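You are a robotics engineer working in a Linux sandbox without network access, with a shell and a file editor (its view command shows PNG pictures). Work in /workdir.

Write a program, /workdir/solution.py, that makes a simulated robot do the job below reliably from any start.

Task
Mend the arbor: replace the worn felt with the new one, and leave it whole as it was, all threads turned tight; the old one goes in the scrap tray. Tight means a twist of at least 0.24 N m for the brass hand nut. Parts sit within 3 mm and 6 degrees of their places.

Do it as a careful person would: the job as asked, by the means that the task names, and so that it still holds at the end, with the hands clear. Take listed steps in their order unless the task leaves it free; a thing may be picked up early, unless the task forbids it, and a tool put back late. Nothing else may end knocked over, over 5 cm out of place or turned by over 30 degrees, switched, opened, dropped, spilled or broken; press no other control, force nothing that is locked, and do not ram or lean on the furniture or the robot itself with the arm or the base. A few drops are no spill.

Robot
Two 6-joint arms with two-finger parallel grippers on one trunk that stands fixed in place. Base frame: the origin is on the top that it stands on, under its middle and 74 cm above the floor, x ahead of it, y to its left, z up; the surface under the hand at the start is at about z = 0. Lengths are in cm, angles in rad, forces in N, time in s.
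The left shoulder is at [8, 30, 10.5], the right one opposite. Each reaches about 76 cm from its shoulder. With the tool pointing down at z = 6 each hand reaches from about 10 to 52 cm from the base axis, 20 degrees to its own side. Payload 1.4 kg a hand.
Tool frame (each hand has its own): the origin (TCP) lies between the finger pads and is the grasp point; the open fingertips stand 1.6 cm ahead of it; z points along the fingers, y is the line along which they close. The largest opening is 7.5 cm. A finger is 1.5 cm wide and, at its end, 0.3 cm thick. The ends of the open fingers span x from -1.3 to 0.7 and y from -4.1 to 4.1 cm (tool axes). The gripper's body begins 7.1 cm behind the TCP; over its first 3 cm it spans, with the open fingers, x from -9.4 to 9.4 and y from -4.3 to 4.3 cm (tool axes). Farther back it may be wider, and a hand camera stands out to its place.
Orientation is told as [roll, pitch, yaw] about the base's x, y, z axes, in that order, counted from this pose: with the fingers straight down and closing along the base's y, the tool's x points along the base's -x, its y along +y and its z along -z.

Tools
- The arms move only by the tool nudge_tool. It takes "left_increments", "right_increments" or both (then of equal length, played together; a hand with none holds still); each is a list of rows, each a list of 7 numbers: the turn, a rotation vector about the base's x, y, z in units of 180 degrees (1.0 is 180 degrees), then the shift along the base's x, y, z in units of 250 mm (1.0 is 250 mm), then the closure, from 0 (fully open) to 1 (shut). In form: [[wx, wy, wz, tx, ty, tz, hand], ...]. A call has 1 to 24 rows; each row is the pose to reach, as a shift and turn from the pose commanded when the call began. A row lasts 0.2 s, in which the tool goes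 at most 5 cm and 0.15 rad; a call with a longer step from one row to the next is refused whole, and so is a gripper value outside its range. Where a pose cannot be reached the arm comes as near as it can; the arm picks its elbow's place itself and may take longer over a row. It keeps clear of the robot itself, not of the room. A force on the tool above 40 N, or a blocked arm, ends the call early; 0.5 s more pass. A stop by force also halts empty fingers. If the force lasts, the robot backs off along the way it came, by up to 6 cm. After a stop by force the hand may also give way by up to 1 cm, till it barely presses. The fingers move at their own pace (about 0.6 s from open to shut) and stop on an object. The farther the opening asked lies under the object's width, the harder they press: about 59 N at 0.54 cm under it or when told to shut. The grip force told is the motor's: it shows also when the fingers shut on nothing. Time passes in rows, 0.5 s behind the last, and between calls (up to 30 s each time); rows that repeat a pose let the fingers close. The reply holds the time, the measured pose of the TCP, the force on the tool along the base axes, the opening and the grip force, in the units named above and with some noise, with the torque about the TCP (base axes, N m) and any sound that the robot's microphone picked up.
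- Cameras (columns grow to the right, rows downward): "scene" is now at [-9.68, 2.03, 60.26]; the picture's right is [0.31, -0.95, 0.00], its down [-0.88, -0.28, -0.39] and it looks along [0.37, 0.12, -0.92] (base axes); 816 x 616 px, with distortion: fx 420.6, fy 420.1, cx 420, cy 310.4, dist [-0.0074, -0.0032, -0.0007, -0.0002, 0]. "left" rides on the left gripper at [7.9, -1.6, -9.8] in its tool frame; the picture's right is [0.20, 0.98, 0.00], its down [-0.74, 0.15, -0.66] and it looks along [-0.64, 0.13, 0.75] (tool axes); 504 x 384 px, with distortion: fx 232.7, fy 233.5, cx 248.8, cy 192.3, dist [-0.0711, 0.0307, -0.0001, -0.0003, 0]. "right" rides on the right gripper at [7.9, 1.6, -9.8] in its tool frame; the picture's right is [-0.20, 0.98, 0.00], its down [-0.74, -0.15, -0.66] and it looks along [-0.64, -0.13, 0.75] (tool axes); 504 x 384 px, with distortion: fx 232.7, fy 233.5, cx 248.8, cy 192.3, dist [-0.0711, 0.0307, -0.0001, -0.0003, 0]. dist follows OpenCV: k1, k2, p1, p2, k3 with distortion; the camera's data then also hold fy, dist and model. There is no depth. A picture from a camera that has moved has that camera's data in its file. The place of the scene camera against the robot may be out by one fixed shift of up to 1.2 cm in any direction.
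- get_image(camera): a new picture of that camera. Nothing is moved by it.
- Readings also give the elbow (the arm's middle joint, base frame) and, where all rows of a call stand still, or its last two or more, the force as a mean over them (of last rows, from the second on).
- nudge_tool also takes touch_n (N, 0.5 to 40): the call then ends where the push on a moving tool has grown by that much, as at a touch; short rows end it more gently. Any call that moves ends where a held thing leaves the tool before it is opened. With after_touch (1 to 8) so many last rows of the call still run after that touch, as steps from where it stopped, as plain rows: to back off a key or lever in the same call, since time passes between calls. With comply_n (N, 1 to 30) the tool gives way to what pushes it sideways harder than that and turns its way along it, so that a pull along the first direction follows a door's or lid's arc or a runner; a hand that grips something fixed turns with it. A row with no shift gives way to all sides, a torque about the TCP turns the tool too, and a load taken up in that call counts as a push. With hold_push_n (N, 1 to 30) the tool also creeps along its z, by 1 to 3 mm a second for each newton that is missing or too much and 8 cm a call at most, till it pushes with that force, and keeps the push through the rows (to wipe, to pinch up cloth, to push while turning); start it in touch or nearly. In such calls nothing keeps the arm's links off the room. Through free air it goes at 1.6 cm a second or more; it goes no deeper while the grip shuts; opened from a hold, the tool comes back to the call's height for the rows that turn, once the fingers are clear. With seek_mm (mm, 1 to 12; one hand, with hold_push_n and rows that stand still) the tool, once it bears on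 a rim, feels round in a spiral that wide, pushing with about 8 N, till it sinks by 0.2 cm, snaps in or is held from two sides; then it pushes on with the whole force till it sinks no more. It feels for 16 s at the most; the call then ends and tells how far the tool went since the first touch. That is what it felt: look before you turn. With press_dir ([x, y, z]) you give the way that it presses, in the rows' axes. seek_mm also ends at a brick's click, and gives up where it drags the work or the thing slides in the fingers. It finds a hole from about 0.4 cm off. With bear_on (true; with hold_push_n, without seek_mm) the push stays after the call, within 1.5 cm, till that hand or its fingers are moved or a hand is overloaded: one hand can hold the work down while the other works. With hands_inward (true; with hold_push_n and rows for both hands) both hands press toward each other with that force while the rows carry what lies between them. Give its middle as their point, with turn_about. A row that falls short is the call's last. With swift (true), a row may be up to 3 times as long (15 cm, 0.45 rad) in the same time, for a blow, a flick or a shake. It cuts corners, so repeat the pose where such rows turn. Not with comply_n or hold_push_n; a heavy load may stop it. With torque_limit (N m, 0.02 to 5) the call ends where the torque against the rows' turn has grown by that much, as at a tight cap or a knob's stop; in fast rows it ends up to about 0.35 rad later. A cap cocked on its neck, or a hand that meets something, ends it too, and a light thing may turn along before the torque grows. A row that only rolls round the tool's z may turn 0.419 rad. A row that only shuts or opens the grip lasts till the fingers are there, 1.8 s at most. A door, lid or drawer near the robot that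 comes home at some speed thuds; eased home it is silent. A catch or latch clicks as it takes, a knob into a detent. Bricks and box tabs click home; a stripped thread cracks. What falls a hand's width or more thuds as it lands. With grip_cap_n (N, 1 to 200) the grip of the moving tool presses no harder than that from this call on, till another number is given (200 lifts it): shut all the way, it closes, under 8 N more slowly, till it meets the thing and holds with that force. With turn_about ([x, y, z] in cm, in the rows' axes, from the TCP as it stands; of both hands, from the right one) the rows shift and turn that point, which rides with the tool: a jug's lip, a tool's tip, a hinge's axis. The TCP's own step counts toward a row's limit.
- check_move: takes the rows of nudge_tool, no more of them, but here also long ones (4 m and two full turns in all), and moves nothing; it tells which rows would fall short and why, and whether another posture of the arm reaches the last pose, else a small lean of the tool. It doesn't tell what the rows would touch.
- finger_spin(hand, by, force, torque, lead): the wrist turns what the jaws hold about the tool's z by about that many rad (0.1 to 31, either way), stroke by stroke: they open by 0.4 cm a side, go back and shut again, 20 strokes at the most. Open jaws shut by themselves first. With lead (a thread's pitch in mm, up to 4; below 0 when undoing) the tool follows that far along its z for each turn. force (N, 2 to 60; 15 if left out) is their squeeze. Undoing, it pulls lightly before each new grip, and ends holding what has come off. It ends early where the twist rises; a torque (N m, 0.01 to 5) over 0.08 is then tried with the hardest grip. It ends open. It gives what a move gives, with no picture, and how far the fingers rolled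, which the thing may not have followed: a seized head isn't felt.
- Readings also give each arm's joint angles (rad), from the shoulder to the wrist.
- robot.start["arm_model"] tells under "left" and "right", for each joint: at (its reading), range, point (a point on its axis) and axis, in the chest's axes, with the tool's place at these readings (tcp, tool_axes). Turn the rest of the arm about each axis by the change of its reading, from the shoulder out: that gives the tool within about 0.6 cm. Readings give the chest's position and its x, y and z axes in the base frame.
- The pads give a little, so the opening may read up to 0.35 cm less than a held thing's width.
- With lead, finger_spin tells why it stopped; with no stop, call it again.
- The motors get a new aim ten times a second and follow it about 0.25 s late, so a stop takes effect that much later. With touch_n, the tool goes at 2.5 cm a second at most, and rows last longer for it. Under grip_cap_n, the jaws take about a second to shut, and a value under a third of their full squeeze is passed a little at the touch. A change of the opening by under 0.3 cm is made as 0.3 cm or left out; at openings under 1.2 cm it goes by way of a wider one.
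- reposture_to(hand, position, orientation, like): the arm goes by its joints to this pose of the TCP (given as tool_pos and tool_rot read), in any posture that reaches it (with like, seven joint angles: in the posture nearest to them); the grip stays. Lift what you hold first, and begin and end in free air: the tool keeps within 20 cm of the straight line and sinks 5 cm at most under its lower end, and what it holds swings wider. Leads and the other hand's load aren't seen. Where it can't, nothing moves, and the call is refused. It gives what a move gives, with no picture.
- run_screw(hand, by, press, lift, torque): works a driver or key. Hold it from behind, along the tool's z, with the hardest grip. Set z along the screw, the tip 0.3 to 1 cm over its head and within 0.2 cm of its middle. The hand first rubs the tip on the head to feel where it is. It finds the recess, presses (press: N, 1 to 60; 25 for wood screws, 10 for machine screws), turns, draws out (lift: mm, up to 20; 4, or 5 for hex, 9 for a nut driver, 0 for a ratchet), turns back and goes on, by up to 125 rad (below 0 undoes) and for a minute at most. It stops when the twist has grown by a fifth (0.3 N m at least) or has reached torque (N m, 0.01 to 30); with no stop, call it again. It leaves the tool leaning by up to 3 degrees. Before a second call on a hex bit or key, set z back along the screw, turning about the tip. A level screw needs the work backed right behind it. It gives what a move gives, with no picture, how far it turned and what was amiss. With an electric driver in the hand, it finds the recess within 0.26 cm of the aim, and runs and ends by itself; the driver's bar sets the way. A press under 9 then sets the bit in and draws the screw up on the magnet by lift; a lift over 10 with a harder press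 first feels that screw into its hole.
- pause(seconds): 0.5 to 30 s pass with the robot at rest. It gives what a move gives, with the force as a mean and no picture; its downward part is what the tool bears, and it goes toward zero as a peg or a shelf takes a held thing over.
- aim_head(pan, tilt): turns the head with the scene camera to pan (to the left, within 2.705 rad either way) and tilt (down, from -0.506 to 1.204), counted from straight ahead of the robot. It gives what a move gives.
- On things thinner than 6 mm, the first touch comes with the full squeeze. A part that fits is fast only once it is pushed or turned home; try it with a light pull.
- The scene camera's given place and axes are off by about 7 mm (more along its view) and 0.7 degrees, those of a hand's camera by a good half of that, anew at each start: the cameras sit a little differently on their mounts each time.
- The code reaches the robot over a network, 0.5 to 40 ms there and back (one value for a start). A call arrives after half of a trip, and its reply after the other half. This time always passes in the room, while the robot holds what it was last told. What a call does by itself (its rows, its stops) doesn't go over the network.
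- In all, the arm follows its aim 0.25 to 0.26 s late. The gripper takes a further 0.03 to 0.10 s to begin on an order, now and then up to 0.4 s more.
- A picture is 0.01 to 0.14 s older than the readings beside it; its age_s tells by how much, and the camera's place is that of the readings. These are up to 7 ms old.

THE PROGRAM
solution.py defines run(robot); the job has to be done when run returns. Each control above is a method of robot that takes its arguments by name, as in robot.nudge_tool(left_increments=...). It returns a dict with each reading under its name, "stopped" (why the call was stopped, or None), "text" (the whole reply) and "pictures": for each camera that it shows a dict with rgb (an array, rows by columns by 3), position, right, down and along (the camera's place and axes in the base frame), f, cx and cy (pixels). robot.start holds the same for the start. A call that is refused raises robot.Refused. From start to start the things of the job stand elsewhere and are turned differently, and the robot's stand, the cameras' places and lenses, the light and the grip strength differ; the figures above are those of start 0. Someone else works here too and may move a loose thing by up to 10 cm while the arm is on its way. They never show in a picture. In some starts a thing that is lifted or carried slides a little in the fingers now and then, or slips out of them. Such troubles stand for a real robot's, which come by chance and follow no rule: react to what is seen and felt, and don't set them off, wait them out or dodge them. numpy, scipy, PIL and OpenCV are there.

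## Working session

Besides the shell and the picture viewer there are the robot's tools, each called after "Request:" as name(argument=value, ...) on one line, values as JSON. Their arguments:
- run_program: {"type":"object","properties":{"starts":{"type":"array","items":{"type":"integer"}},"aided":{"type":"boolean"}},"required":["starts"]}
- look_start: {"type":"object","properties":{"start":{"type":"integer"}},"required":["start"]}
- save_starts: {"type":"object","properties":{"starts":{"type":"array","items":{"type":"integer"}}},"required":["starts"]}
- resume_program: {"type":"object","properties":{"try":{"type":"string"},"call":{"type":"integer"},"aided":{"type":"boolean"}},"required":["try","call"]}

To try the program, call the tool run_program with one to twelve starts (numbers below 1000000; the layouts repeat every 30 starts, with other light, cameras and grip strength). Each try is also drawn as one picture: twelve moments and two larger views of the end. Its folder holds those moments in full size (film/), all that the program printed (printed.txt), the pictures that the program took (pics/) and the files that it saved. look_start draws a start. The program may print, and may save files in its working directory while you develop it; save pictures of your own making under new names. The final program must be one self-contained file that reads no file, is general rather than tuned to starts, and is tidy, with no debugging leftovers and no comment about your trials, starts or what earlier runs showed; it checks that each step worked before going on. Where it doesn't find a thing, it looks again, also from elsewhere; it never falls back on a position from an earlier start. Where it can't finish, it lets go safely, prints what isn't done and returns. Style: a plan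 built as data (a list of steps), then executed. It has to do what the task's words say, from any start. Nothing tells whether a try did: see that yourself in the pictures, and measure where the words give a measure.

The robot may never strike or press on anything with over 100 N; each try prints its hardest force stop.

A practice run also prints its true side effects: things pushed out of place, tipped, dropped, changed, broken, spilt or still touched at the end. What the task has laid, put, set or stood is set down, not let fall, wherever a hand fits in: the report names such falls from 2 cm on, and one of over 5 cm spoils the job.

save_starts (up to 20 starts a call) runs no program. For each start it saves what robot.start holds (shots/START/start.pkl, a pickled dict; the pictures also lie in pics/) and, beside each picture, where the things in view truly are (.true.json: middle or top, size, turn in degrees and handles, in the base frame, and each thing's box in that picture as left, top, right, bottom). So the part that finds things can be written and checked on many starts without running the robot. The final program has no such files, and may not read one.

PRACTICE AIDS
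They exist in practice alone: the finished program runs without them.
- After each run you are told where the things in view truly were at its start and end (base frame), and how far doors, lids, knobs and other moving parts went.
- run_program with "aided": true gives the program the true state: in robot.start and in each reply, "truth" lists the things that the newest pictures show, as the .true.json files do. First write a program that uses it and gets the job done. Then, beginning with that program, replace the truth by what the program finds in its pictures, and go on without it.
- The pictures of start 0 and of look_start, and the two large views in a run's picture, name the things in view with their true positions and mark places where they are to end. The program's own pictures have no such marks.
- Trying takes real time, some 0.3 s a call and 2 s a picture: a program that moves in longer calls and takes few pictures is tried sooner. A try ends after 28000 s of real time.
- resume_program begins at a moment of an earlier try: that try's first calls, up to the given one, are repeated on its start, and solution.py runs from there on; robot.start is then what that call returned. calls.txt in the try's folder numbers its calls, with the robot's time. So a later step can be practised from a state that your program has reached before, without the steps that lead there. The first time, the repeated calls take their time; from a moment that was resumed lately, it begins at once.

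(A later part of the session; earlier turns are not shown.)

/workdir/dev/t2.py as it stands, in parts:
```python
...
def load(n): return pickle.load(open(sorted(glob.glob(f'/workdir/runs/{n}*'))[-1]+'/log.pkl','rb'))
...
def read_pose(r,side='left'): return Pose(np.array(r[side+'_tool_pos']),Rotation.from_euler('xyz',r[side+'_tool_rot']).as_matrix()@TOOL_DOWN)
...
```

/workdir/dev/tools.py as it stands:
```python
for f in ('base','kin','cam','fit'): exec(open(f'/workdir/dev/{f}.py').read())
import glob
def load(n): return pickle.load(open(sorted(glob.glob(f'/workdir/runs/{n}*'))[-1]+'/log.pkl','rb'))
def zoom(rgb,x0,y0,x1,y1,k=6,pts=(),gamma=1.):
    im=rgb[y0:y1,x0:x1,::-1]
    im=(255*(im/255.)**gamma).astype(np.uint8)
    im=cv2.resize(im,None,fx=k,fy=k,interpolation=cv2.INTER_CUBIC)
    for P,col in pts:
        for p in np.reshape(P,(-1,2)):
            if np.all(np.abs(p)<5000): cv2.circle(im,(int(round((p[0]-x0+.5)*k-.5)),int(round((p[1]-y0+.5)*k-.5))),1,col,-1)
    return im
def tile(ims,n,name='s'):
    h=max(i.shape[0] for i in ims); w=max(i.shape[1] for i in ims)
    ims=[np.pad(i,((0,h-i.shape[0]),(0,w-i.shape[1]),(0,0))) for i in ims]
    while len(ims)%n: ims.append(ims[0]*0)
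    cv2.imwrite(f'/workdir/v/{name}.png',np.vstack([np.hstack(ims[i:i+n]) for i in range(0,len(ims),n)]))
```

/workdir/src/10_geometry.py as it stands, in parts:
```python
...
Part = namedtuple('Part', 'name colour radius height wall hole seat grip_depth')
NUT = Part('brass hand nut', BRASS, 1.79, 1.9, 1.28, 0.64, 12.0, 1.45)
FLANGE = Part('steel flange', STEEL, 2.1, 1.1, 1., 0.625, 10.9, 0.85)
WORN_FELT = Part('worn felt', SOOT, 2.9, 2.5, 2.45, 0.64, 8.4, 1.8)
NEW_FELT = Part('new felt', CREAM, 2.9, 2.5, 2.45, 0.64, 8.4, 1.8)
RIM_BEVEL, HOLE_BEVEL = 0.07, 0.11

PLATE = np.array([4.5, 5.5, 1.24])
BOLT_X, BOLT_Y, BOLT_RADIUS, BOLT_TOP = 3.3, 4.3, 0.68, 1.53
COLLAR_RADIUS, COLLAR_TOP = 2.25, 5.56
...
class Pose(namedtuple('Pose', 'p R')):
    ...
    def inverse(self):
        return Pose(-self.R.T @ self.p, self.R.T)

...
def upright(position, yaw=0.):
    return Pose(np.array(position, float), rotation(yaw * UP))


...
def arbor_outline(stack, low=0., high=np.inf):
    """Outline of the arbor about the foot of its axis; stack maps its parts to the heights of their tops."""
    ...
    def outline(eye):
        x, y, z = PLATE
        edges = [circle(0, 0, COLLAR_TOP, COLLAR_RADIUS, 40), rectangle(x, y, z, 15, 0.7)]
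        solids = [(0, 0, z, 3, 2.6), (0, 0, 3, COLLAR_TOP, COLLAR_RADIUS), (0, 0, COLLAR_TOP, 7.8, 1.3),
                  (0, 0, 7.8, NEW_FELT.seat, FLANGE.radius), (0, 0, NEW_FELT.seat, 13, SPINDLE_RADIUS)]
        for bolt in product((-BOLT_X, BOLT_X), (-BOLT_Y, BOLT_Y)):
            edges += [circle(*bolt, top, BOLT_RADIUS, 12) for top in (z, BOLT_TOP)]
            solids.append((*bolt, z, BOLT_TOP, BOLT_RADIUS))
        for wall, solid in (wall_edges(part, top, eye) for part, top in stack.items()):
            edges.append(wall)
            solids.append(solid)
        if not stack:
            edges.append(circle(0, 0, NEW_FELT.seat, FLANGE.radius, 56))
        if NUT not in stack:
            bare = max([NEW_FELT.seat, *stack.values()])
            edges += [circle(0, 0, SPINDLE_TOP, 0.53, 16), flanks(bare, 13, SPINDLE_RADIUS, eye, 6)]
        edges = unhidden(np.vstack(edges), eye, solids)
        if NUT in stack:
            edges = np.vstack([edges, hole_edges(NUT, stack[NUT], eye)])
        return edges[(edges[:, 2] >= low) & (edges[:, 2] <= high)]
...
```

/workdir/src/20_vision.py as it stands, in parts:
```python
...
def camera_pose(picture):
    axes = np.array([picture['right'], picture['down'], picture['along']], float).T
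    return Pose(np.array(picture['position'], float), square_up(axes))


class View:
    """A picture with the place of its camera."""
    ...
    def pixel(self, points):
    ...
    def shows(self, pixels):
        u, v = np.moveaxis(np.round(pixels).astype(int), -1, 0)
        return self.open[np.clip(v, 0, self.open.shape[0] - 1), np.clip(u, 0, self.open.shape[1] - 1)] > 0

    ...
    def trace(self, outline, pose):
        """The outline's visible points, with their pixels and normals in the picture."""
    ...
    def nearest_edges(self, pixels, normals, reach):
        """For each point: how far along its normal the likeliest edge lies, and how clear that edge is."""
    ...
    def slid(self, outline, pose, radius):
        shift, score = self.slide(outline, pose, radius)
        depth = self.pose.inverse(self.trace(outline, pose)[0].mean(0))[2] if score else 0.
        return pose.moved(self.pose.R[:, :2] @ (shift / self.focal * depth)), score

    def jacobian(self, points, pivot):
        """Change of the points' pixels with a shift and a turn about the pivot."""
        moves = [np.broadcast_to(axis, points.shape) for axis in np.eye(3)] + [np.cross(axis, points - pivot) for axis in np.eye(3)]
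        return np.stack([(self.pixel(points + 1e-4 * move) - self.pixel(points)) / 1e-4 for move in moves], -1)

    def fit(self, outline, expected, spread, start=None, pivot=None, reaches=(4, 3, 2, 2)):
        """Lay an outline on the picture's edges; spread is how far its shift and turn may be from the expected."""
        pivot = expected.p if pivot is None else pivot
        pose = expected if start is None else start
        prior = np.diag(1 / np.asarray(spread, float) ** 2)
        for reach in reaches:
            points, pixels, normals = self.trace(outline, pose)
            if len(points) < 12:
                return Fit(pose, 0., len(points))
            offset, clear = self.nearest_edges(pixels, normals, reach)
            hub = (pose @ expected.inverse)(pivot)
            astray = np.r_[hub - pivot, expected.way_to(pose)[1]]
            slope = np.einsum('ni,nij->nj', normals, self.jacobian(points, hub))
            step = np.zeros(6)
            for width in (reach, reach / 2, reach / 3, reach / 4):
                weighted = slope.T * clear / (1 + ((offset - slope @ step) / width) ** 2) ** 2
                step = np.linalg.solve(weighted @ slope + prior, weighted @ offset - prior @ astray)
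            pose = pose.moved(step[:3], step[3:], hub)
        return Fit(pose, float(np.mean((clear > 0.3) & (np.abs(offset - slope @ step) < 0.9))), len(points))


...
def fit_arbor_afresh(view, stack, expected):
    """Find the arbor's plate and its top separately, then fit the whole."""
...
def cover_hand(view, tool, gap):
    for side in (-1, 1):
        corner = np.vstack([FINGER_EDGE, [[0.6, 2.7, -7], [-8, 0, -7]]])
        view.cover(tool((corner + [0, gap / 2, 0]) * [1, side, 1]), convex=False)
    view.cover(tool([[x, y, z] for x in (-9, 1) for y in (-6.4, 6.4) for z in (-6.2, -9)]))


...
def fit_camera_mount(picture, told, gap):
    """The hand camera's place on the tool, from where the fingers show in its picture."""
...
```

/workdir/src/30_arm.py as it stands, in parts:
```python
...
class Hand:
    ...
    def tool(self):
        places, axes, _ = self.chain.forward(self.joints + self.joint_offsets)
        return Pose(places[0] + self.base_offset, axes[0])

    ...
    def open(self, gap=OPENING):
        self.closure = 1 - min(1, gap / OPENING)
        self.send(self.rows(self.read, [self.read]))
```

```bash
cd /workdir; cat src/40_route.py src/50_job.py
```

```text
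# ---------------------------------------------------------------- keeping clear

Solid = namedtuple('Solid', 'pose half rounding')
MARGIN = 1.5
TRAVEL_HEIGHTS = 7.5, 17.2
ROLL_LIMIT, ROLL_LEVER = 1.9, 5.


def post(place, low, high, radius):
    return Solid(upright([*place[:2], (low + high) / 2]), np.array([0, 0, (high - low) / 2]), radius)


def box(pose, middle, half):
    return Solid(pose @ upright(middle), np.array(half, float), 0.)


def distance(solid, points):
    out = np.abs(solid.pose.inverse(points)) - solid.half
    beside = np.linalg.norm(np.maximum(out[..., :2], 0), axis=-1) + np.minimum(out[..., :2].max(-1), 0)
    return np.maximum(beside - solid.rounding, out[..., 2])


def hand_shape(gap):
    """Points on the fingers, the gripper's body and the camera, in the tool frame."""
    points = []
    for z in (1.6, 0.8, 0., -1.2, -2.7, -4., -5.2):
        far = np.interp(z, [-6.4, -2.7, 1.6], [-9.4, -4.4, -0.7])
        thick = np.interp(z, [-5.4, -1.2, 1.6], [2.5, 0.75, 0.3])
        points += [[x, side * (gap / 2 + y), z] for x in np.linspace(far, 0.6, 3) for y in (0, thick) for side in (-1, 1)]
    half = max(5., gap / 2 + 2.6)
    points += [[x, y, -6.4] for x in np.linspace(-9.4, 0.8, 6) for y in np.linspace(-half, half, 7)]
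    points += list(rectangle(5.1, half, -10, 5)[:, :3] - [4.3, 0, 0])
    points += [[8.8 + x, -1.8 + y, -10.8 + z] for x, y, z in product((-6, -4, -2, 0, 2), (-2, 0, 2), (-2, 2))]
    return np.array(points)


class Router:
    """Ways for the upright hand among solids. A station is x, y, z and the tool's roll against the arm's bearing."""

    def __init__(self, hand, shape, solids):
        self.hand, self.shape, self.solids = hand, shape, solids

    def axes(self, stations):
        return rotation((self.hand.chain.bearing(stations[:, :3]) + stations[:, 3])[:, None] * UP) @ TOOL_DOWN

    def poses(self, stations):
        return [Pose(*pose) for pose in zip(stations[:, :3], self.axes(stations))]

    def station(self, pose):
        return np.r_[pose.p, wrap(heading(-pose.R[:, 0]) - self.hand.chain.bearing(pose.p))]

    def reachable(self, stations):
        return self.hand.joints_for(stations[:, :3], self.axes(stations))[1]

    def clearance(self, stations):
        points = stations[:, None, :3] + self.shape @ self.axes(stations).transpose(0, 2, 1)
        return np.min([distance(solid, points).min(1) for solid in self.solids], 0)

    @staticmethod
    def apart(a, b):
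        return np.linalg.norm((a - b) * [1, 1, 1, ROLL_LEVER], axis=-1)

    def between(self, a, b, step):
        return np.linspace(a, b, 2 + int(self.apart(a, b) / step))[1:]

    def route(self, goal):
        """Poses along a short clear way to the goal, or None. Near its ends the way may be as tight as they are."""
        ends = np.array([self.station(self.hand.tool), goal])
        tight = self.clearance(ends) - 0.2

        def passable(a, b):
            stations = self.between(a, b, 1.)
            from_ends = self.apart(stations[:, None], ends)
            needed = np.minimum(MARGIN, (tight + 0.2 * np.maximum(0, from_ends - 6)).min(1))
            return np.all(self.clearance(stations) >= needed) and np.all(self.reachable(stations) | (from_ends[:, 0] < 3))

        low, high = TRAVEL_HEIGHTS
        box_low, box_high = [*ends[:, :2].min(0) - 9, low, -ROLL_LIMIT], [*ends[:, :2].max(0) + 9, high, ROLL_LIMIT]
        above = [[*end[:2], z, end[3]] for end in ends for z in np.linspace(low, high, 7)]
        beside = [np.r_[point[:3], end[3]] for end in ends for point in circle(*end[:3], 6., 12)]
        nodes = np.vstack([above, beside, np.random.default_rng(0).uniform(box_low, box_high, (300, 4))])
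        nodes = np.vstack([ends, nodes[self.reachable(nodes) & (self.clearance(nodes) >= min(MARGIN, tight.max()))]])
        cost, passed = self.apart(nodes[:, None], nodes) + 1, set()
        for _ in range(600):
            before = dijkstra(cost, indices=1, return_predecessors=True)[1]
            if before[0] < 0:
                break
            way = [0]
            while way[-1] != 1:
                way.append(before[way[-1]])
            legs = list(zip(way, way[1:]))
            blocked = next((leg for leg in legs if leg not in passed and not passable(*nodes[list(leg)])), None)
            if blocked is None:
                return self.poses(np.vstack([self.between(nodes[a], nodes[b], 3.) for a, b in legs]))
            passed.update(legs[:legs.index(blocked)])
            cost[blocked] = cost[blocked[::-1]] = 0
        return None


# ---------------------------------------------------------------- the job

GRIP_X = -0.15
GRIP_FORCE = 25
HOVER = 16.8
STROKE = 2.9


def grasp_of(depth):
    """A part's top face in the tool frame, with the fingertips so far down its side."""
    return Pose(np.array([GRIP_X, 0, FINGER_REACH - depth]), TOOL_DOWN)


class Job:
    def __init__(self, robot):
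        self.robot, self.hand = robot, Hand(robot)
        self.arbor = self.tray = self.leaflet = self.bare_mat = None
        self.stack = {part: part.seat + part.height for part in (WORN_FELT, FLANGE, NUT)}
        self.loose = {}
        self.held = self.grasp = None

    # ------------------------------------------------------------ looking

    def overview(self):
        view = View(self.robot.get_image(camera='scene')['pictures']['scene'])
        view.mat = view.commonest_tint(grid((0, 28), (-20, 28), 0.7))
        return view

    def cover_fixtures(self, view):
        view.cover(self.leaflet(leaflet_border(n=40)[:, :3]))
        view.cover(self.arbor(np.vstack([circle(0, 0, z, COLLAR_RADIUS, 12)[:, :3] for z in (2, NEW_FELT.seat)])))
        for part, top in self.stack.items():
            cover_part(view, part, self.arbor @ upright(top * UP))
        return view

    def survey(self):
        view = self.overview()
        self.arbor = levelled(find(view, arbor_looks(self.stack), BENCH))
        self.tray = levelled(find(view, TRAY_LOOKS, BENCH))
        self.leaflet = levelled(find(view, LEAFLET_LOOKS, BENCH))
        self.loose[NEW_FELT] = find(self.cover_fixtures(view), looks_of(NEW_FELT), BENCH, NEW_FELT.height).p
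        self.map_mat(view)

    def map_mat(self, view):
        places = grid(*BENCH, 1.5)
        patch = np.vstack([circle(0, 0, 0, radius, 8 * radius)[:, :3] for radius in (1, 2, 3, 4)])
        self.bare_mat = places[view.share(view.likeness(MAT), places[:, None] + patch) > 0.9]

    def calibrate(self):
        """Learn where the camera sits on the hand, and how the arm's readings are off, from above the arbor."""
        hand = self.hand
        hand.open()
        toward_shoulder = (hand.chain.points[0] - self.arbor.p) * [1, 1, 0]
        self.travel([*self.arbor.p[:2] + 4 * toward_shoulder[:2] / np.linalg.norm(toward_shoulder), HOVER, 0])
        fit = fit_camera_mount(hand.picture(), hand.told_mount, hand.gap)
        hand.mount = fit.pose
        view = hand.look()
        hand.mat = view.mat = view.commonest_tint(self.bare_mat)
        plate = arbor_looks(self.stack)._replace(yaws=[heading(self.arbor.R[:, 0])])
        fits = [fit_arbor_afresh(view, self.stack, guess) for guess, _ in likely_places(view, plate, around(self.arbor.p, 5))]
        fit = max(fits, key=lambda fit: fit.support)
        hand.learn(self.arbor @ fit.pose.inverse @ hand.tool)
        for roll in (1.4, -1.4):
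            self.travel([*self.arbor.p[:2], HOVER, roll])
            self.sight_arbor()

    def sight_arbor(self, view=None):
        """The arbor's pose as the hand sees it from where it is."""
        hand, outline = self.hand, arbor_outline(self.stack)
        view = view or hand.look()
        if self.held:
            cover_part(view, self.held, hand.tool @ self.grasp)
        start = view.slid(outline, self.arbor, 5)[0]
        fit = view.fit(outline, self.arbor, spread(0.15, 0.006), start, hand.tool.p)
        if fit.support < 0.55:
            raise Trouble('the arbor does not look as it should')
        true_tool = self.arbor @ fit.pose.inverse @ hand.tool
        if not self.held:
            hand.learn(true_tool)
        return hand.tool @ true_tool.inverse @ self.arbor

    def check_grasp(self, view):
        """See how the held part lies in the fingers."""
        tool, outline = self.hand.tool, part_outline(self.held)
        local = view.from_pose(tool.inverse @ view.pose)
        start = local.slid(outline, self.grasp, 10)[0]
        fit = local.fit(outline, self.grasp, [0.3, 0.02, 0.15, 0.01, 0.05, 0.01], start)
        if fit.support > 0.5:
            self.grasp = fit.pose
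        return fit.support

    # ------------------------------------------------------------ getting about

    def solids(self, without=None):
        x, y, z = TRAY
        solids = [box(self.arbor, [0, 0, BOLT_TOP / 2], [*PLATE[:2], BOLT_TOP / 2]),
                  post(self.arbor.p, 0, NEW_FELT.seat, 2.6), post(self.arbor.p, 0, SPINDLE_TOP, 1.2),
                  post([0, 0], 0, 8, 5.7), post([0, 0], 0, 60, 3.5), post(self.hand.chain.points[0], 0, 20, 6.),
                  box(self.leaflet.moved(0, LEAFLET_LEAN * self.leaflet.R[:, 1]), [6, 0, LEAFLET_LENGTH / 2 - 3],
                      [7, LEAFLET_HALF_WIDTH + 0.5, LEAFLET_LENGTH / 2 + 3])]
        for side in (-1, 1):
            solids += [box(self.tray, [side * x, 0, z / 2], [0.4, y, z / 2]), box(self.tray, [0, side * y, z / 2], [x, 0.4, z / 2])]
        solids += [post(self.arbor.p, 0, top, part.radius) for part, top in self.stack.items()]
        return solids + [post(top, 0, top[2], part.radius) for part, top in self.loose.items() if part is not without]

    def router(self, gap=None, without=None):
        shape = hand_shape(self.hand.gap if gap is None else gap)
        if self.held:
            rims = [circle(0, 0, z, share * self.held.radius, 14)[:, :3] for z in (0, -self.held.height) for share in (0.5, 1)]
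            shape = np.vstack([shape, self.grasp(np.vstack(rims))])
        return Router(self.hand, shape, self.solids(without))

    def travel(self, station):
        way = self.router().route(np.array(station, float))
        if way is None:
            raise Trouble('there is no clear way')
        self.hand.go(*way, pace=3.2, settle=1)

    def landing(self, stations, router, merit=0.):
        """The best of these low stations to which the hand can come straight down."""
        above = np.c_[stations[:, :2], np.full(len(stations), TRAVEL_HEIGHTS[0]), stations[:, 3]]
        room = np.min([router.clearance(stations + share * (above - stations)) for share in np.linspace(0, 1, 4)], 0)
        merit = merit + np.minimum(room, 2.5) + 2 * np.minimum(room, 0.6) - 0.3 * np.abs(stations[:, 3])
        usable = (room > 0.1) & router.reachable(stations) & router.reachable(above)
        for best in np.flatnonzero(usable)[np.argsort(-merit[usable])][:30]:
            if self.hand.can_follow(router.poses(np.array([above[best], stations[best]]))):
                return above[best], stations[best]
        raise Trouble('the hand cannot get down there')

    def tool_for(self, top, grasp, yaw):
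        """The tool pose at which a part, so grasped, stands upright with its top face here."""
        tool = pointing_down([0, 0, 0], yaw)
        R = rotation(np.cross(tool.R @ grasp.R[:, 2], UP)) @ tool.R
        return Pose(top - R @ grasp.p, R)

    def on_axis(self, arbor, top, grasp, roll):
        yaw = self.hand.chain.bearing(self.arbor.p) + roll
        return arbor @ self.arbor.inverse @ self.tool_for(self.arbor(top * UP), grasp, yaw)

    def steer(self, aim, tolerance=0.06, tries=4):
        """Look and move until the tool is where aim() wants it."""
        for _ in range(tries):
            goal = aim()
            shift, turn = self.hand.tool.way_to(goal)
            if np.linalg.norm(shift * [1, 1, 0.6]) < tolerance and np.linalg.norm(turn[:2]) < 0.012:
                break
            self.hand.go(goal, pace=1.)
        return goal

    # ------------------------------------------------------------ taking and laying down

    def grip(self, part, grasp, force=GRIP_FORCE):
        self.hand.shut(force)
        if not 0.8 < self.hand.gap / (2 * part.radius) < 1.04:
            raise Trouble(f'the fingers did not close on the {part.name}')
        self.held, self.grasp = part, grasp

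    def let_go(self):
        self.hand.open(2 * self.held.radius + 1.4)
        self.held = self.grasp = None

    def lift_off(self):
        del self.stack[self.held]
        tool = self.hand.tool
        self.hand.go(tool.moved((HOVER - tool.p[2]) * UP), pace=0.8)
        self.check_grasp(self.hand.look())

    def take_off(self, part):
        hand, grasp = self.hand, grasp_of(part.grip_depth)
        hand.open()
        self.travel([*self.arbor.p[:2], HOVER, 0])
        self.steer(lambda: self.on_axis(self.sight_arbor(), self.stack[part], grasp, 0), 0.08)
        self.grip(part, grasp)
        self.lift_off()

    def pick_up(self, part):
        hand = self.hand
        hand.open()
        rolls = np.linspace(-ROLL_LIMIT, ROLL_LIMIT, 21)
        depths = np.array([part.grip_depth, 0.8])
        stations = np.array([[*self.loose[part] + (FINGER_REACH - depth) * UP, roll] for depth in depths for roll in rolls])
        above, low = self.landing(stations, self.router(without=part), np.repeat(depths, len(rolls)))
        self.travel(above)
        grasp, yaw = grasp_of(self.loose[part][2] + FINGER_REACH - low[2]), heading(-hand.tool.R[:, 0])

        def aim(height):
            found = find(hand.look(), looks_of(part), around(self.loose[part], 3), part.height)
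            if found is None:
                raise Trouble(f'the {part.name} is not where it was')
            self.loose[part] = found.p
            return self.tool_for(found.p + height * UP, grasp, yaw)
        hand.go(self.steer(lambda: aim(part.grip_depth + 0.4), 0.1).moved(-(part.grip_depth + 0.4) * UP), pace=0.6)
        self.grip(part, grasp)
        del self.loose[part]
        hand.rise(TRAVEL_HEIGHTS[0] - hand.tool.p[2], pace=1.)
        self.check_grasp(hand.look())

    def set_down(self, places, floor, merit=0.):
        hand, part = self.hand, self.held
        height = floor + part.height + self.grasp.p[2]
        rolls = np.linspace(-1.6, 1.6, 9)
        stations = np.array([[*place[:2], height, roll] for place in places for roll in rolls])
        above, low = self.landing(stations, self.router(OPENING), np.repeat(merit + np.zeros(len(places)), len(rolls)))
        self.travel(above)
        self.check_grasp(hand.look())
        top = np.array([*low[:2], floor + part.height])
        goal = self.tool_for(top, self.grasp, heading(-hand.tool.R[:, 0]))
        hand.go(goal.moved(UP), pace=1.5)
        hand.go(goal.moved(-0.15 * UP), pace=0.3)
        self.let_go()
        self.loose[part] = top
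        hand.rise(TRAVEL_HEIGHTS[0] - hand.tool.p[2], pace=1.5)

    def lay_aside(self, part):
        if part is not NUT:
            self.take_off(part)
        away = np.linalg.norm(self.bare_mat - self.arbor.p, axis=1)
        self.set_down(self.bare_mat[away < 20], 0., -0.1 * away[away < 20])

    def scrap(self, part):
        self.take_off(part)
        self.set_down([self.tray.p], TRAY_FLOOR)

    # ------------------------------------------------------------ the thread

    def turn_nut(self, angle, sink=0., step=0.14, **options):
        """Turn the held nut about its axis, following the thread."""
        start = self.hand.tool
        hub = start(self.grasp.p)
        poses = [start.moved((share * angle * THREAD_PITCH / (2 * np.pi) - sink) * UP, share * angle * UP, hub)
                 for share in np.linspace(0, 1, 1 + int(np.ceil(abs(angle) / step)))[1:]]
        stopped = self.hand.follow(poses, **options)
        turned = (start.way_to(self.hand.tool)[1][2] - angle / 2 + np.pi) % (2 * np.pi) - np.pi + angle / 2
        self.stack[NUT] = max(NUT.seat + NUT.height, self.stack[NUT] + turned * THREAD_PITCH / (2 * np.pi))
        return stopped

    def regrip_nut(self, roll, force=GRIP_FORCE):
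        hand, grasp = self.hand, grasp_of(NUT.grip_depth)
        if self.held:
            self.let_go()
            now = self.router().station(hand.tool)[3]
            hand.go(*(self.on_axis(self.arbor, self.stack[NUT], grasp, between) for between in np.linspace(now, roll, 23)[1:]))
        self.steer(lambda: self.on_axis(self.sight_arbor(), self.stack[NUT], grasp, roll), 0.12)
        self.grip(NUT, grasp, force)

    def nut_comes_off(self):
        """Pull lightly; the hand goes back if the nut stays."""
        hand, start = self.hand, self.hand.tool
        hand.rise(0.6, pace=0.2)
        if hand.tool.p[2] - start.p[2] > 0.35:
            return True
        hand.rise(-0.6, pace=0.3)
        return False

    def unscrew(self, nut):
        for stroke in range(24):
            self.regrip_nut(-STROKE / 2, 50 if stroke == 0 else GRIP_FORCE)
            self.turn_nut(STROKE)
            if self.stack[nut] - nut.height > SPINDLE_TOP - 0.6 and self.nut_comes_off():
                return self.lift_off()
        raise Trouble('the nut does not come off')

    def aim_over_spindle(self, bottom, roll):
        view = self.hand.look()
        self.check_grasp(view)
        return self.on_axis(self.sight_arbor(view), bottom + self.held.height, self.grasp, roll)

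    def slip_on(self, part):
        hand = self.hand
        self.pick_up(part)
        self.travel([*self.arbor.p[:2], HOVER + 0.3, 0])
        goal = self.steer(lambda: self.aim_over_spindle(SPINDLE_TOP + 0.3, 0), 0.05, 6)
        hand.rise(-1.0, pace=0.15)
        hand.look()
        hand.rise(part.seat - 0.1 - (hand.tool(self.grasp.p)[2] - part.height), pace=0.4)
        self.let_go()
        self.stack[part] = part.seat + part.height
        hand.rise(HOVER - hand.tool.p[2], pace=1.5)
        self.sight_arbor()
```

```bash
cd /workdir; for f in dev/build.sh dev/resume.sh dev/wrap.py dev/replay.py dev/x1.py dev/x2.py dev/t2.py dev/a8.py dev/a7.py; do echo "#### $f"; cat $f; done
```

```text
#### dev/build.sh
#!/bin/bash
# build.sh [experiment]: sources (+ experiment) + wrapper -> solution.py ; build.sh final: sources only
cd /workdir
if [ "$1" = final ]; then cat src/*.py > solution.py; elif [ -n "$1" ]; then cat src/[1-5]*.py dev/$1.py dev/wrap.py > solution.py; else cat src/*.py dev/wrap.py > solution.py; fi
python3 -m py_compile solution.py && wc -l solution.py; rm -rf __pycache__
#### dev/resume.sh
#!/bin/bash
# resume.sh RUN CALL : make the built solution replay that run's log up to the call
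cd /workdir; d=$(ls -d runs/$1* | tail -1)
sed -i "s#^RESUME = None#RESUME = ('/workdir/$d/log.pkl', $2)#" solution.py; grep -n "^$2 " $d/calls.txt; tail -1 $d/calls.txt
#### dev/wrap.py


# ======== development wrapper
import pickle, time, traceback, sys
np.set_printoptions(precision=2, suppress=True, linewidth=200)
LOG, TRACE, TRUTH = [], [], {}
RESUME = None
def say(*a):
    TRACE.append(' '.join(str(x) for x in a))
class Logged:
    def __init__(s, robot):
        s.robot, s.start, s.Refused = robot, robot.start, robot.Refused
        s.old = pickle.load(open(RESUME[0], 'rb'))[:RESUME[1] + 1] if RESUME else []
        if s.old: s.start = s.old[0][2]
        LOG.append(('start', {}, s.start))
    def __getattr__(s, name):
        def call(**kw):
            if len(LOG) < len(s.old):
                assert s.old[len(LOG)][0] == name, (len(LOG), name, s.old[len(LOG)][0]); r = s.old[len(LOG)][2]
            else: r = getattr(s.robot, name)(**kw)
            LOG.append((name, kw, r))
            for t in r.get('truth', []): TRUTH[t['name']] = t
            if name == 'nudge_tool':
                rows = kw['left_increments']; e = np.array(rows[-1])
                extra = [l for l in r['text'].split('\n') if not l.startswith(('right', 'left_', 'chest', 'head', 't:', 'left joints'))]
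                say(' ' * DEPTH[0], '#%d' % (len(LOG) - 1), 't%.0f' % r['t'], 'n%d' % len(rows), 'd', e[3:6] * 25, 'w%.2f' % (e[2] * np.pi), '->', np.array(r['left_tool_pos']), 'yaw%.3f' % r['left_tool_rot'][2], 'F', r['left_force'], 'Mz', r['left_moment'][2], 'gap', r['left_finger_gap'], *extra)
            elif name == 'get_image':
                tr = [(t['name'][:5], t['centre'], t['tilt']) for t in r.get('truth', []) if t['name'] in ('brass hand nut', 'steel flange', 'worn felt', 'new felt')]
                if tr != LAST[0]: say(' ' * DEPTH[0], '#%d' % (len(LOG) - 1), 'pic', kw['camera'], [t for t in tr if t not in LAST[0]])
                else: say(' ' * DEPTH[0], '#%d' % (len(LOG) - 1), 'pic', kw['camera'])
                LAST[0] = tr
            elif name == 'check_move' and 'short' in r['text']: say(' ' * DEPTH[0], 'check', r['text'][:130])
            return r
        return call
DEPTH, LAST, FITS = [0], [[]], []
def brief(x):
    if isinstance(x, Part): return x.name
    if isinstance(x, Pose): return '%s tilt%s' % (x.p, np.degrees(x.R[:2, 2]).round(1))
    if isinstance(x, (tuple, list)) and len(x) < 5: return '(' + ','.join(brief(y) for y in x) + ')'
    if isinstance(x, np.ndarray): return str(x) if x.size < 7 else 'array'
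    if isinstance(x, float): return '%.2f' % x
    return str(x) if isinstance(x, (int, str, bool, np.bool_, type(None))) else '.'
def traced(cls, name, quiet):
    f = getattr(cls, name)
    def g(self, *a, **k):
        if not quiet: say(' ' * DEPTH[0] + name, *map(brief, a))
        DEPTH[0] += 1; n = len(FITS)
        try: r = f(self, *a, **k)
        except Trouble as e:
            if not getattr(e, 'said', 0): say(' ' * DEPTH[0], 'TROUBLE in', name, e, FITS[n:][-3:]); e.said = 1
            raise
        finally: DEPTH[0] -= 1
        if name == 'check_grasp': say(' ' * DEPTH[0] + ' grasp', brief(self.grasp), FITS[n:][-3:])
        elif name == 'sight_arbor': say(' ' * DEPTH[0] + ' arbor', brief(self.arbor.inverse @ r), FITS[n:][-3:], 'tool', self.hand.tool.p)
        elif r is not None: say(' ' * DEPTH[0] + name, '=', brief(r))
        return r
    setattr(cls, name, g)
for _n, _f in list(vars(Job).items()):
    if type(_f).__name__ == 'function' and _n not in ('__init__', 'solids', 'router', 'tool_for', 'on_axis', 'cover_fixtures', 'overview', 'aim_over_spindle', 'bottom'):
        traced(Job, _n, _n in ('check_grasp', 'sight_arbor', 'steer'))
_fit = View.fit
def _logged_fit(self, outline, *a, **k):
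    r = _fit(self, outline, *a, **k); FITS.append((round(r.support, 2), r.count)); SHOWN.append((len(LOG) - 1, self, outline, r)) if KEEP else None
    return r
View.fit = _logged_fit; SHOWN, KEEP = [], False
_find = find
def find(*a, **k):
    n = len(FITS); r = _find(*a, **k); say(' ' * DEPTH[0] + ' find', brief(r), FITS[n:]); return r
_run = run
def run(robot):
    t = time.time()
    try: _run(Logged(robot))
    except Exception: say(traceback.format_exc()); print(traceback.format_exc()[-200:])
    finally:
        if not KEEP:
            pickle.dump(LOG, open('log.pkl', 'wb')); open('trace.txt', 'w').write('\n'.join(TRACE) + '\n')
        print('calls', len(LOG), 'real', round(time.time() - t), 'cpu', round(time.process_time()), 'troubles', [l.strip()[:90] for l in TRACE if 'TROUBLE' in l][:6])
#### dev/replay.py
# usage: exec, then replay('010_start2'[, experiment]) ; fills SHOWN/TRACE
import glob,sys
def replay(run_name, exp=None, upto=100000):
    G=globals()
    files=sorted(glob.glob('/workdir/src/[1-5]*.py'))+[f'/workdir/dev/{exp}.py'] if exp else sorted(glob.glob('/workdir/src/*.py'))
    for f in files+['/workdir/dev/wrap.py']: exec(compile(open(f).read(),f,'exec'),G)
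    G['KEEP']=True; G['RESUME']=(sorted(glob.glob(f'/workdir/runs/{run_name}*'))[0]+'/log.pkl',upto)
    class End(BaseException): pass
    class R:
        start=None; Refused=type('Refused',(Exception,),{})
        def __getattr__(s,n): raise End()
    try: G['run'](R())
    except End: pass
_s=open('/workdir/dev/tools.py').read(); exec(_s[_s.index('def zoom'):])
def overlay(entry,k=3,box=None,gamma=.7):
    n,v,o,f=entry; _,px,_=v.trace(o,f.pose)
    if box is None:
        if len(px)==0: px=np.array([[250,190.]])
        lo=np.maximum(px.min(0)-25,0).astype(int); hi=(px.max(0)+25).astype(int); box=(*lo,*hi)
    im=zoom(v.rgb,*box,k,[(px,(0,0,255))],gamma)
    cv2.putText(im,'%d %.2f'%(n,f.support),(2,12),0,.45,(0,255,255)); return im
#### dev/x1.py


def run(robot):
    job = Job(robot); hand = job.hand
    job.survey(); job.calibrate()
    job.unscrew(NUT); job.lay_aside(NUT); job.lay_aside(FLANGE); job.scrap(WORN_FELT)
    job.slip_on(NEW_FELT); job.slip_on(FLANGE)
    job.pick_up(NUT)
    job.travel([*job.arbor.p[:2], HOVER, STROKE / 2])
    job.steer(lambda: job.aim_over_spindle(SPINDLE_TOP + 0.3, STROKE / 2), 0.05, 6)
    hand.rise(-1.0, pace=0.15); hand.look()
    job.stack[NUT] = 14.95
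    job.turn_nut(-STROKE); hand.look()
    job.nut_comes_off(); hand.look()
#### dev/x2.py


def run(robot):
    job = Job(robot); hand = job.hand
    job.survey(); job.calibrate()
    job.travel([*job.arbor.p[:2], HOVER, 0])
    rng = np.random.default_rng(1)
    cmd = hand.read; base = cmd
    pattern = np.array([1, 1, -1, 1, 1, 1.])
    for name, amps in (('none', [0, 0]), ('a', [.012, -.009, .007, -.005, .003, 0]), ('b', [.012, .012, -.009, -.009, .006, .006, -.004, -.004, .002, 0]), ('c', [.02, -.017, .014, -.012, .01, -.008, .006, -.004, 0]), ('d', [.006, -.005, .004, -.003, .002, 0])):
        errs = []
        for k in range(8):
            goal = base.moved(rng.uniform(-.4, .4, 3) - [0, 0, .3])
            q = hand.chain.inverse(goal.p[None], goal.R[None])[0]
            P = [Pose(*p) for p in zip(*hand.chain.forward(q + np.array(amps)[:, None] * pattern)[:2])]
            hand.send(hand.rows(cmd, P)); cmd = goal
            d, w = goal.way_to(hand.read); errs.append(np.r_[d, np.degrees(w), np.degrees(hand.joints[0] - q[0])])
        print(name, 'mean', np.mean(errs, 0)[:6], 'sd', np.std(errs, 0))
#### dev/t2.py
import sys,glob,pickle,json,time
for f in sorted(glob.glob('/workdir/src/[1-8]*.py')): exec(open(f).read())
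np.set_printoptions(precision=2, suppress=True, linewidth=170)
def load(n): return pickle.load(open(sorted(glob.glob(f'/workdir/runs/{n}*'))[-1]+'/log.pkl','rb'))
src=open('/workdir/dev/tools.py').read(); exec(src[src.index('def zoom'):])
def read_pose(r,side='left'): return Pose(np.array(r[side+'_tool_pos']),Rotation.from_euler('xyz',r[side+'_tool_rot']).as_matrix()@TOOL_DOWN)
def shot(s):
    st=pickle.load(open(f'/workdir/shots/{s}/start.pkl','rb'))
    T={}
    for cam in ('right','left','scene'):
        for t in json.load(open(f'/workdir/shots/{s}/pics/000_{cam}.true.json'))['things']:
            if t['name']=='leaflet' and t['centre'][1]>45: continue
            T[t['name']]=t
    return st,T
#### dev/a8.py
exec(open('dev/t2.py').read())
def sub(stack,lo,hi): return arbor_outline(stack,lo,hi)
def groupres(v,pose,outl):
    _,px,nm=v.trace(outl,pose)
    if len(px)<3: return 0,0
    off,cl=v.nearest_edges(px,nm,2); sg=np.sign(((px-px.mean(0))*nm).sum(1))
    return np.average(off*sg,weights=cl+1e-6), np.average(off*nm[:,1],weights=cl+1e-6)/np.mean(nm[:,1]**2)
stack={WORN_FELT:10.9,FLANGE:12.,NUT:13.9}; A=upright([19,7,0]); D=pickle.load(open('dev/sweep.pkl','rb'))
for s in (1,3,6,11,15,27):
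    L=pickle.load(open(f'runs/009_start{s}/log.pkl','rb')); st=L[0][1]; given=read_pose(st).inverse@camera_pose(st['pictures']['left'])
    mount=fit_camera_mount(st['pictures']['left'],given,7.5).pose
    pics=[r for t,r in L if t=='arbor']
    for k in (0,2,6,9):
        pic=pics[k]['pictures']['left']; tool=camera_pose(pic)@given.inverse
        v=View(pic,tool@mount); cover_hand(v,tool,7.5)
        g=v.slid(arbor_outline(stack,high=2),A,26)[0]
        f=fit_arbor_afresh(v,stack,g)
        lo=v.fit(sub(stack,0,12),f.pose,spread(.3,.03),reaches=(2,2,2))
        nut=v.fit(part_outline(NUT),f.pose@upright([0,0,13.9]),spread(.3,.003),reaches=(2,2,2))
        T=(tool.inverse@lo.pose)([0,0,13.9]); N=tool.inverse(nut.pose.p)
        print(s,k,round(f.support,2),'nut-lower (tool)',N-T,'all-lower',(tool.inverse@f.pose)([0,0,13.9])-T,' '.join('%s %+.2f %+.2f'%(n,*groupres(v,f.pose,sub(stack,a,b))) for n,a,b in (('plate',1.2,1.3),('bolt',1.5,1.6),('collar',5,6),('fb',8.4,8.5),('ft',10.8,10.9),('lt',11.9,12),('nb',12.6,12.65),('nt',13.82,14))))
#### dev/a7.py
exec(open('/workdir/dev/replay.py').read())
replay('012_start2','x1')
from scipy.optimize import least_squares
def pick(n,k=0): return [e for e in SHOWN if e[0]==n][k]
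def groups(part,x,eye):
    c,c2,hole,ch=x; R={NUT:1.8,FLANGE:2.1}.get(part,2.9); e=eye[:2]/np.hypot(*eye[:2])
    def arc(r,z,n,lo,hi):
        C=circle(0,0,z,r,n); d=C[:,:2]@e/r; return C[(d>lo)&(d<hi)]
    G={'near':arc(R,-c,72,.35,2),'side':arc(R,-c,72,-.35,.35),'far':arc(R,-c,72,-2,-.35),'low':arc(R,-part.wall+c2,72,.5,2),'hn':arc(hole,-ch,24,.3,2),'hs':arc(hole,-ch,24,-.3,.3),'hf':arc(hole,-ch,24,-2,-.3)}
    if part is FLANGE: G['thru']=arc(hole,-part.height+ch,24,-2,-.75)
    return G
for part,ns,x in ((FLANGE,(152,155,205,207,211,213,217,223),(.08,.1,.65,.08)),(NUT,(138,236,240,245,247),(.08,.05,.62,.08)),(NEW_FELT,(180,182,186),(.05,.05,.63,.05)),(WORN_FELT,(169,172),(.05,.05,.63,.05))):
    print(part.name)
    for n in ns:
        try: _,v,o,f=pick(n)
        except IndexError: continue
        v=v.from_pose(v.pose); v.open=np.ones_like(v.open)
        local=np.linalg.norm(f.pose.p)<2
        P=Pose(f.pose.p,TOOL_DOWN if local else np.eye(3))
        out=lambda eye: np.vstack(list(groups(part,x,eye).values()))
        g=_fit(v,out,P,spread(.5,.002),reaches=(3,2,2,1.5)); g2=_fit(v,out,P,[.5,.5,.5,.01,.1,.01],reaches=(3,2,2,1.5))
        s=''
        for name in groups(part,x,P.inverse(v.pose.p)):
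            _,px,nm=v.trace(lambda eye:groups(part,x,eye)[name],g.pose); off,cl=v.nearest_edges(px,nm,2)
            ctr=px.mean(0)*0+v.pixel(g.pose([0,0,0])); sg=np.sign(((px-ctr)*nm).sum(1)) if name not in('thru',) else np.sign(nm[:,1])
            s+=' %s %+.2f/%.1f'%(name,np.average(off*sg,weights=cl+1e-6),cl.mean())
        print(n,'old',f.pose.p,'new',g.pose.p,'free',brief(g2.pose) if local else '',s)
```

View /workdir/start0/pics/000_scene.png

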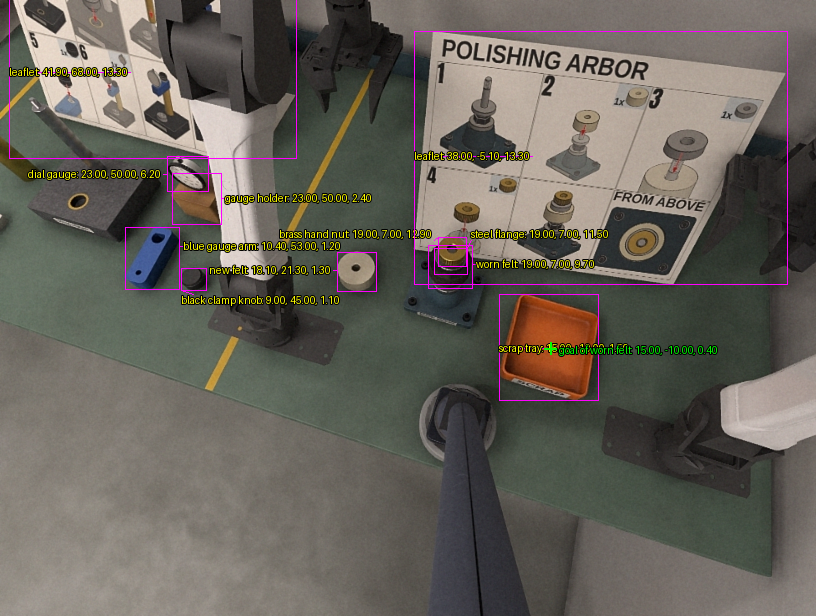

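```bash
cd /workdir; cat > dev/a9.py <<'EOF'
exec(open('dev/t2.py').read())
# joint fit of the arbor's dimensions: each circle has its own radius and height
stack={WORN_FELT:10.9,FLANGE:12.,NUT:13.9}; A=upright([19,7,0])
views=[]
for s in (1,3,6,11,15,27):
    L=pickle.load(open(f'runs/009_start{s}/log.pkl','rb')); st=L[0][1]; given=read_pose(st).inverse@camera_pose(st['pictures']['left'])
    mount=fit_camera_mount(st['pictures']['left'],given,7.5).pose
    pics=[r for t,r in L if t=='arbor']
    for k in range(0,len(pics)):
        pic=pics[k]['pictures']['left']; tool=camera_pose(pic)@given.inverse
        v=View(pic,tool@mount); cover_hand(v,tool,7.5)
        g=v.slid(arbor_outline(stack,high=2),A,26)[0]
        f=fit_arbor_afresh(v,stack,g)
        if f.support>.6: views.append((s,v,f.pose))
print(len(views))
def classify(e):
    z=e[:,2]; r=np.hypot(e[:,0],e[:,1]); vert=np.abs(e[:,5])>.9
    names=np.full(len(e),'?',object)
    for n,zz,rr in (('collar',COLLAR_TOP,COLLAR_RADIUS),('feltlow',10.9-WORN_FELT.wall,WORN_FELT.radius),('felttop',10.9-RIM_BEVEL,WORN_FELT.radius),('fllow',12-FLANGE.wall,FLANGE.radius),('fltop',12-RIM_BEVEL,FLANGE.radius),('nutlow',13.9-NUT.wall,NUT.radius),('nuttop',13.9-RIM_BEVEL,NUT.radius),('nuthole',13.9-HOLE_BEVEL,NUT.hole)):
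        names[(abs(z-zz)<1e-3)&(abs(r-rr)<1e-3)&~vert]=n
    for n,rr in (('feltside',WORN_FELT.radius),('flside',FLANGE.radius),('nutside',NUT.radius)): names[vert&(abs(r-rr)<1e-3)]=n
    bolt=np.hypot(abs(e[:,0])-BOLT_X,abs(e[:,1])-BOLT_Y)<BOLT_RADIUS+.01
    names[(abs(z-PLATE[2])<1e-3)]='plate'; names[bolt&(abs(z-PLATE[2])<1e-3)]='boltlow'; names[bolt&(abs(z-BOLT_TOP)<1e-3)]='bolttop'
    return names
NAMES=['plate','boltlow','bolttop','collar','feltlow','felttop','fllow','fltop','nutlow','nuttop','nuthole','feltside','flside','nutside']
rows=[];rhs=[];W=[];cls=[]
nv=len(views); out=arbor_outline(stack)
for i,(s,v,P) in enumerate(views):
    e=out(P.inverse(v.pose.p)); names=classify(e); pts=P(e[:,:3]); px=v.pixel(pts); seen=v.shows(px)
    _,px,nm=v.trace(out,P); e=e[seen]; names=names[seen]; pts=pts[seen]
    off,cl=v.nearest_edges(px,nm,2)
    J=np.einsum('ni,nij->nj',nm,v.jacobian(pts,P([0,0,13.])))
    radial=np.c_[e[:,4],-e[:,3],0*e[:,0]]; vert=np.abs(e[:,5])>.9; radial[vert]=e[vert,:3]*[1,1,0]/np.hypot(*e[vert,:2].T)[:,None]
    pl=names=='plate'; radial[pl]*=np.sign((radial[pl]*e[pl,:3]).sum(1))[:,None]
    dr=(J[:,:3]*(radial@P.R.T)).sum(1); dz=J[:,:3]@P.R[:,2]
    M=np.zeros((len(e),6*nv+2*len(NAMES))); M[:,6*i:6*i+6]=J
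    for j,n in enumerate(NAMES): m=names==n; M[m,6*nv+2*j]=dr[m]; M[m,6*nv+2*j+1]=dz[m]
    rows.append(M);rhs.append(off);W.append(cl*(names!='?'));cls.append(names)
M=np.vstack(rows);b=np.concatenate(rhs);w=np.concatenate(W);cls=np.concatenate(cls)
pri=np.r_[np.tile([1,1,1,100,100,100],nv),np.tile([1/.1**2,1/.1**2],len(NAMES))].astype(float)
for n in ('felttop','fltop','nuttop'): pri[6*nv+2*NAMES.index(n)+1]=1/.002**2
pri[6*nv+1]=1/.01**2; pri[6*nv]=1/.003**2
x=np.zeros(M.shape[1])
for it in range(6):
    ww=w/(1+((b-M@x)/.5)**2)**2; x=np.linalg.solve((M.T*ww)@M+np.diag(pri),(M.T*ww)@b)
for j,n in enumerate(NAMES):
    m=cls==n; r=(b-M@x)[m]; print('%-9s dr %+.3f dz %+.3f  n/view %.0f clear %.2f inl %.2f rms %.2f'%(n,x[6*nv+2*j],x[6*nv+2*j+1],m.sum()/nv,w[m].mean(),np.mean((abs(r)<.9)&(w[m]>.3)),np.sqrt(np.average(np.minimum(r*r,1),weights=w[m]+1e-9))))
print('pose shift mean',x[:6*nv].reshape(-1,6).mean(0)*[1,1,1,57,57,57],'sd',x[:6*nv].reshape(-1,6).std(0)*[1,1,1,57,57,57])
EOF
python3 dev/a9.py; python3 - <<'EOF'
import json
T=json.load(open('/workdir/shots/2/pics/000_scene.true.json'))
for t in T['things']:
    if t['centre'][1]<40: print(t)
EOF
```

```text
122
plate     dr +0.001 dz -0.023  n/view 37 clear 0.97 inl 0.93 rms 0.35
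boltlow   dr -0.017 dz +0.151  n/view 22 clear 1.00 inl 0.97 rms 0.32
bolttop   dr +0.004 dz +0.014  n/view 31 clear 0.97 inl 0.92 rms 0.40
collar    dr +0.011 dz +0.000  n/view 9 clear 0.92 inl 0.81 rms 0.44
feltlow   dr +0.005 dz +0.012  n/view 22 clear 0.97 inl 0.88 rms 0.43
felttop   dr +0.020 dz -0.002  n/view 40 clear 0.85 inl 0.78 rms 0.46
fllow     dr +0.017 dz -0.026  n/view 24 clear 0.50 inl 0.45 rms 0.59
fltop     dr +0.043 dz +0.001  n/view 34 clear 0.99 inl 0.97 rms 0.29
nutlow    dr +0.023 dz -0.106  n/view 24 clear 0.97 inl 0.91 rms 0.40
nuttop    dr +0.041 dz +0.002  n/view 52 clear 0.99 inl 0.96 rms 0.32
nuthole   dr -0.009 dz +0.008  n/view 17 clear 1.00 inl 0.96 rms 0.37
feltside  dr +0.007 dz +0.000  n/view 7 clear 0.99 inl 0.98 rms 0.27
flside    dr +0.029 dz -0.000  n/view 3 clear 1.00 inl 0.95 rms 0.41
nutside   dr +0.018 dz -0.000  n/view 3 clear 0.97 inl 0.92 rms 0.50
pose shift mean [ 0.05 -0.05 -0.13  0.2   0.26  0.02] sd [0.05 0.07 0.07 0.3  0.23 0.1 ]
{'name': 'new felt', 'centre': [25.6, 18.8, 1.3], 'size': [5.8, 5.8, 2.5], 'yaw': -44.0, 'tilt': 0, 'foot_top_z': [0.0, 2.5], 'box': [283, 257, 324, 296]}
{'name': 'steel flange', 'centre': [19.0, 7.0, 11.5], 'size': [4.2, 4.2, 1.1], 'yaw': -90.0, 'tilt': 0, 'foot_top_z': [10.9, 12.0], 'box': [352, 269, 386, 296]}
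{'name': 'brass hand nut', 'centre': [19.0, 7.0, 12.9], 'size': [3.6, 3.6, 1.9], 'yaw': -90.0, 'tilt': 0, 'foot_top_z': [12.0, 13.9], 'box': [353, 258, 382, 288]}
{'name': 'worn felt', 'centre': [19.0, 7.0, 9.7], 'size': [5.8, 5.8, 2.5], 'yaw': -90.0, 'tilt': 0, 'foot_top_z': [8.4, 10.9], 'box': [348, 265, 392, 310]}Traceback (most recent call last):
  File "<stdin>", line 4, in <module>
KeyError: 'centre'
```

```bash
cd /workdir; python3 - <<'EOF'
import re
s=open('src/10_geometry.py').read()
s=s.replace("BRASS, 1.79, 1.9, 1.28, 0.64,","BRASS, 1.825, 1.9, 1.38, 0.63,").replace("STEEL, 2.1, 1.1, 1., 0.625,","STEEL, 2.135, 1.1, 1.03, 0.625,")
s=s.replace("SOOT, 2.9, 2.5, 2.45,","SOOT, 2.91, 2.5, 2.44,").replace("CREAM, 2.9, 2.5, 2.45,","CREAM, 2.91, 2.5, 2.44,")
s=s.replace("PLATE = np.array([4.5, 5.5, 1.24])","PLATE = np.array([4.5, 5.5, 1.22])").replace("BOLT_X, BOLT_Y, BOLT_RADIUS, BOLT_TOP = 3.3, 4.3, 0.68, 1.53","BOLT_X, BOLT_Y, BOLT_RADIUS, BOLT_LOW, BOLT_TOP = 3.3, 4.3, 0.675, 1.39, 1.54")
s=s.replace("for top in (z, BOLT_TOP)]","for top in (BOLT_LOW, BOLT_TOP)]")
open('src/10_geometry.py','w').write(s)
s=open('dev/a9.py').read()
s=s.replace("names[bolt&(abs(z-PLATE[2])<1e-3)]='boltlow'","names[bolt&(abs(z-BOLT_LOW)<1e-3)]='boltlow'")
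open('dev/a9.py','w').write(s)
s=open('dev/a8.py').read()
s=s[:s.index("        print(s,k")]+"        R.setdefault(s,[]).append(np.r_[N-T,(tool.inverse@f.pose)([0,0,13.9])-T])\n    print(s,np.mean(R[s],0),np.std(R[s],0))\n"
s=s.replace("for s in (1,3","R={}\nfor s in (1,3").replace("for k in (0,2,6,9):","for k in range(len(pics)):").replace("        lo=v.fit","        if f.support<.6 or tool.inverse(f.pose([0,0,13.9]))[2]>2.5: continue\n        lo=v.fit")
open('dev/a8.py','w').write(s)
EOF
python3 dev/a9.py; python3 dev/a8.py
```

```text
122
plate     dr +0.002 dz -0.018  n/view 37 clear 0.97 inl 0.93 rms 0.36
boltlow   dr +0.003 dz +0.079  n/view 27 clear 0.99 inl 0.95 rms 0.38
bolttop   dr +0.009 dz -0.019  n/view 31 clear 0.97 inl 0.92 rms 0.40
collar    dr +0.012 dz -0.005  n/view 10 clear 0.91 inl 0.79 rms 0.46
feltlow   dr -0.004 dz +0.003  n/view 22 clear 0.95 inl 0.88 rms 0.41
felttop   dr +0.009 dz -0.002  n/view 40 clear 0.87 inl 0.78 rms 0.49
fllow     dr -0.017 dz -0.008  n/view 24 clear 0.49 inl 0.46 rms 0.56
fltop     dr +0.010 dz +0.001  n/view 34 clear 0.99 inl 0.97 rms 0.29
nutlow    dr -0.011 dz -0.012  n/view 24 clear 0.98 inl 0.95 rms 0.35
nuttop    dr +0.008 dz +0.001  n/view 52 clear 0.99 inl 0.96 rms 0.31
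nuthole   dr -0.002 dz +0.012  n/view 17 clear 0.99 inl 0.95 rms 0.38
feltside  dr -0.002 dz -0.000  n/view 7 clear 0.98 inl 0.96 rms 0.28
flside    dr -0.003 dz -0.000  n/view 3 clear 1.00 inl 0.95 rms 0.40
nutside   dr -0.014 dz -0.000  n/view 3 clear 0.97 inl 0.92 rms 0.50
pose shift mean [ 0.01 -0.01 -0.03  0.03  0.04  0.01] sd [0.01 0.01 0.02 0.06 0.05 0.07]
1 [-0.01  0.03  0.03  0.    0.02  0.02] [0.02 0.02 0.03 0.01 0.02 0.03]
3 [ 0.01  0.   -0.01  0.   -0.   -0.01] [0.01 0.01 0.01 0.   0.01 0.01]
6 [ 0.01  0.01 -0.    0.01 -0.   -0.01] [0.02 0.01 0.05 0.02 0.   0.03]
11 [-0.01  0.02  0.03  0.    0.01  0.01] [0.01 0.03 0.04 0.01 0.01 0.03]
15 [-0.    0.02  0.02  0.    0.01  0.  ] [0.01 0.02 0.02 0.   0.01 0.01]
27 [ 0.    0.02  0.02  0.01  0.01 -0.  ] [0.02 0.03 0.06 0.01 0.01 0.03]
```

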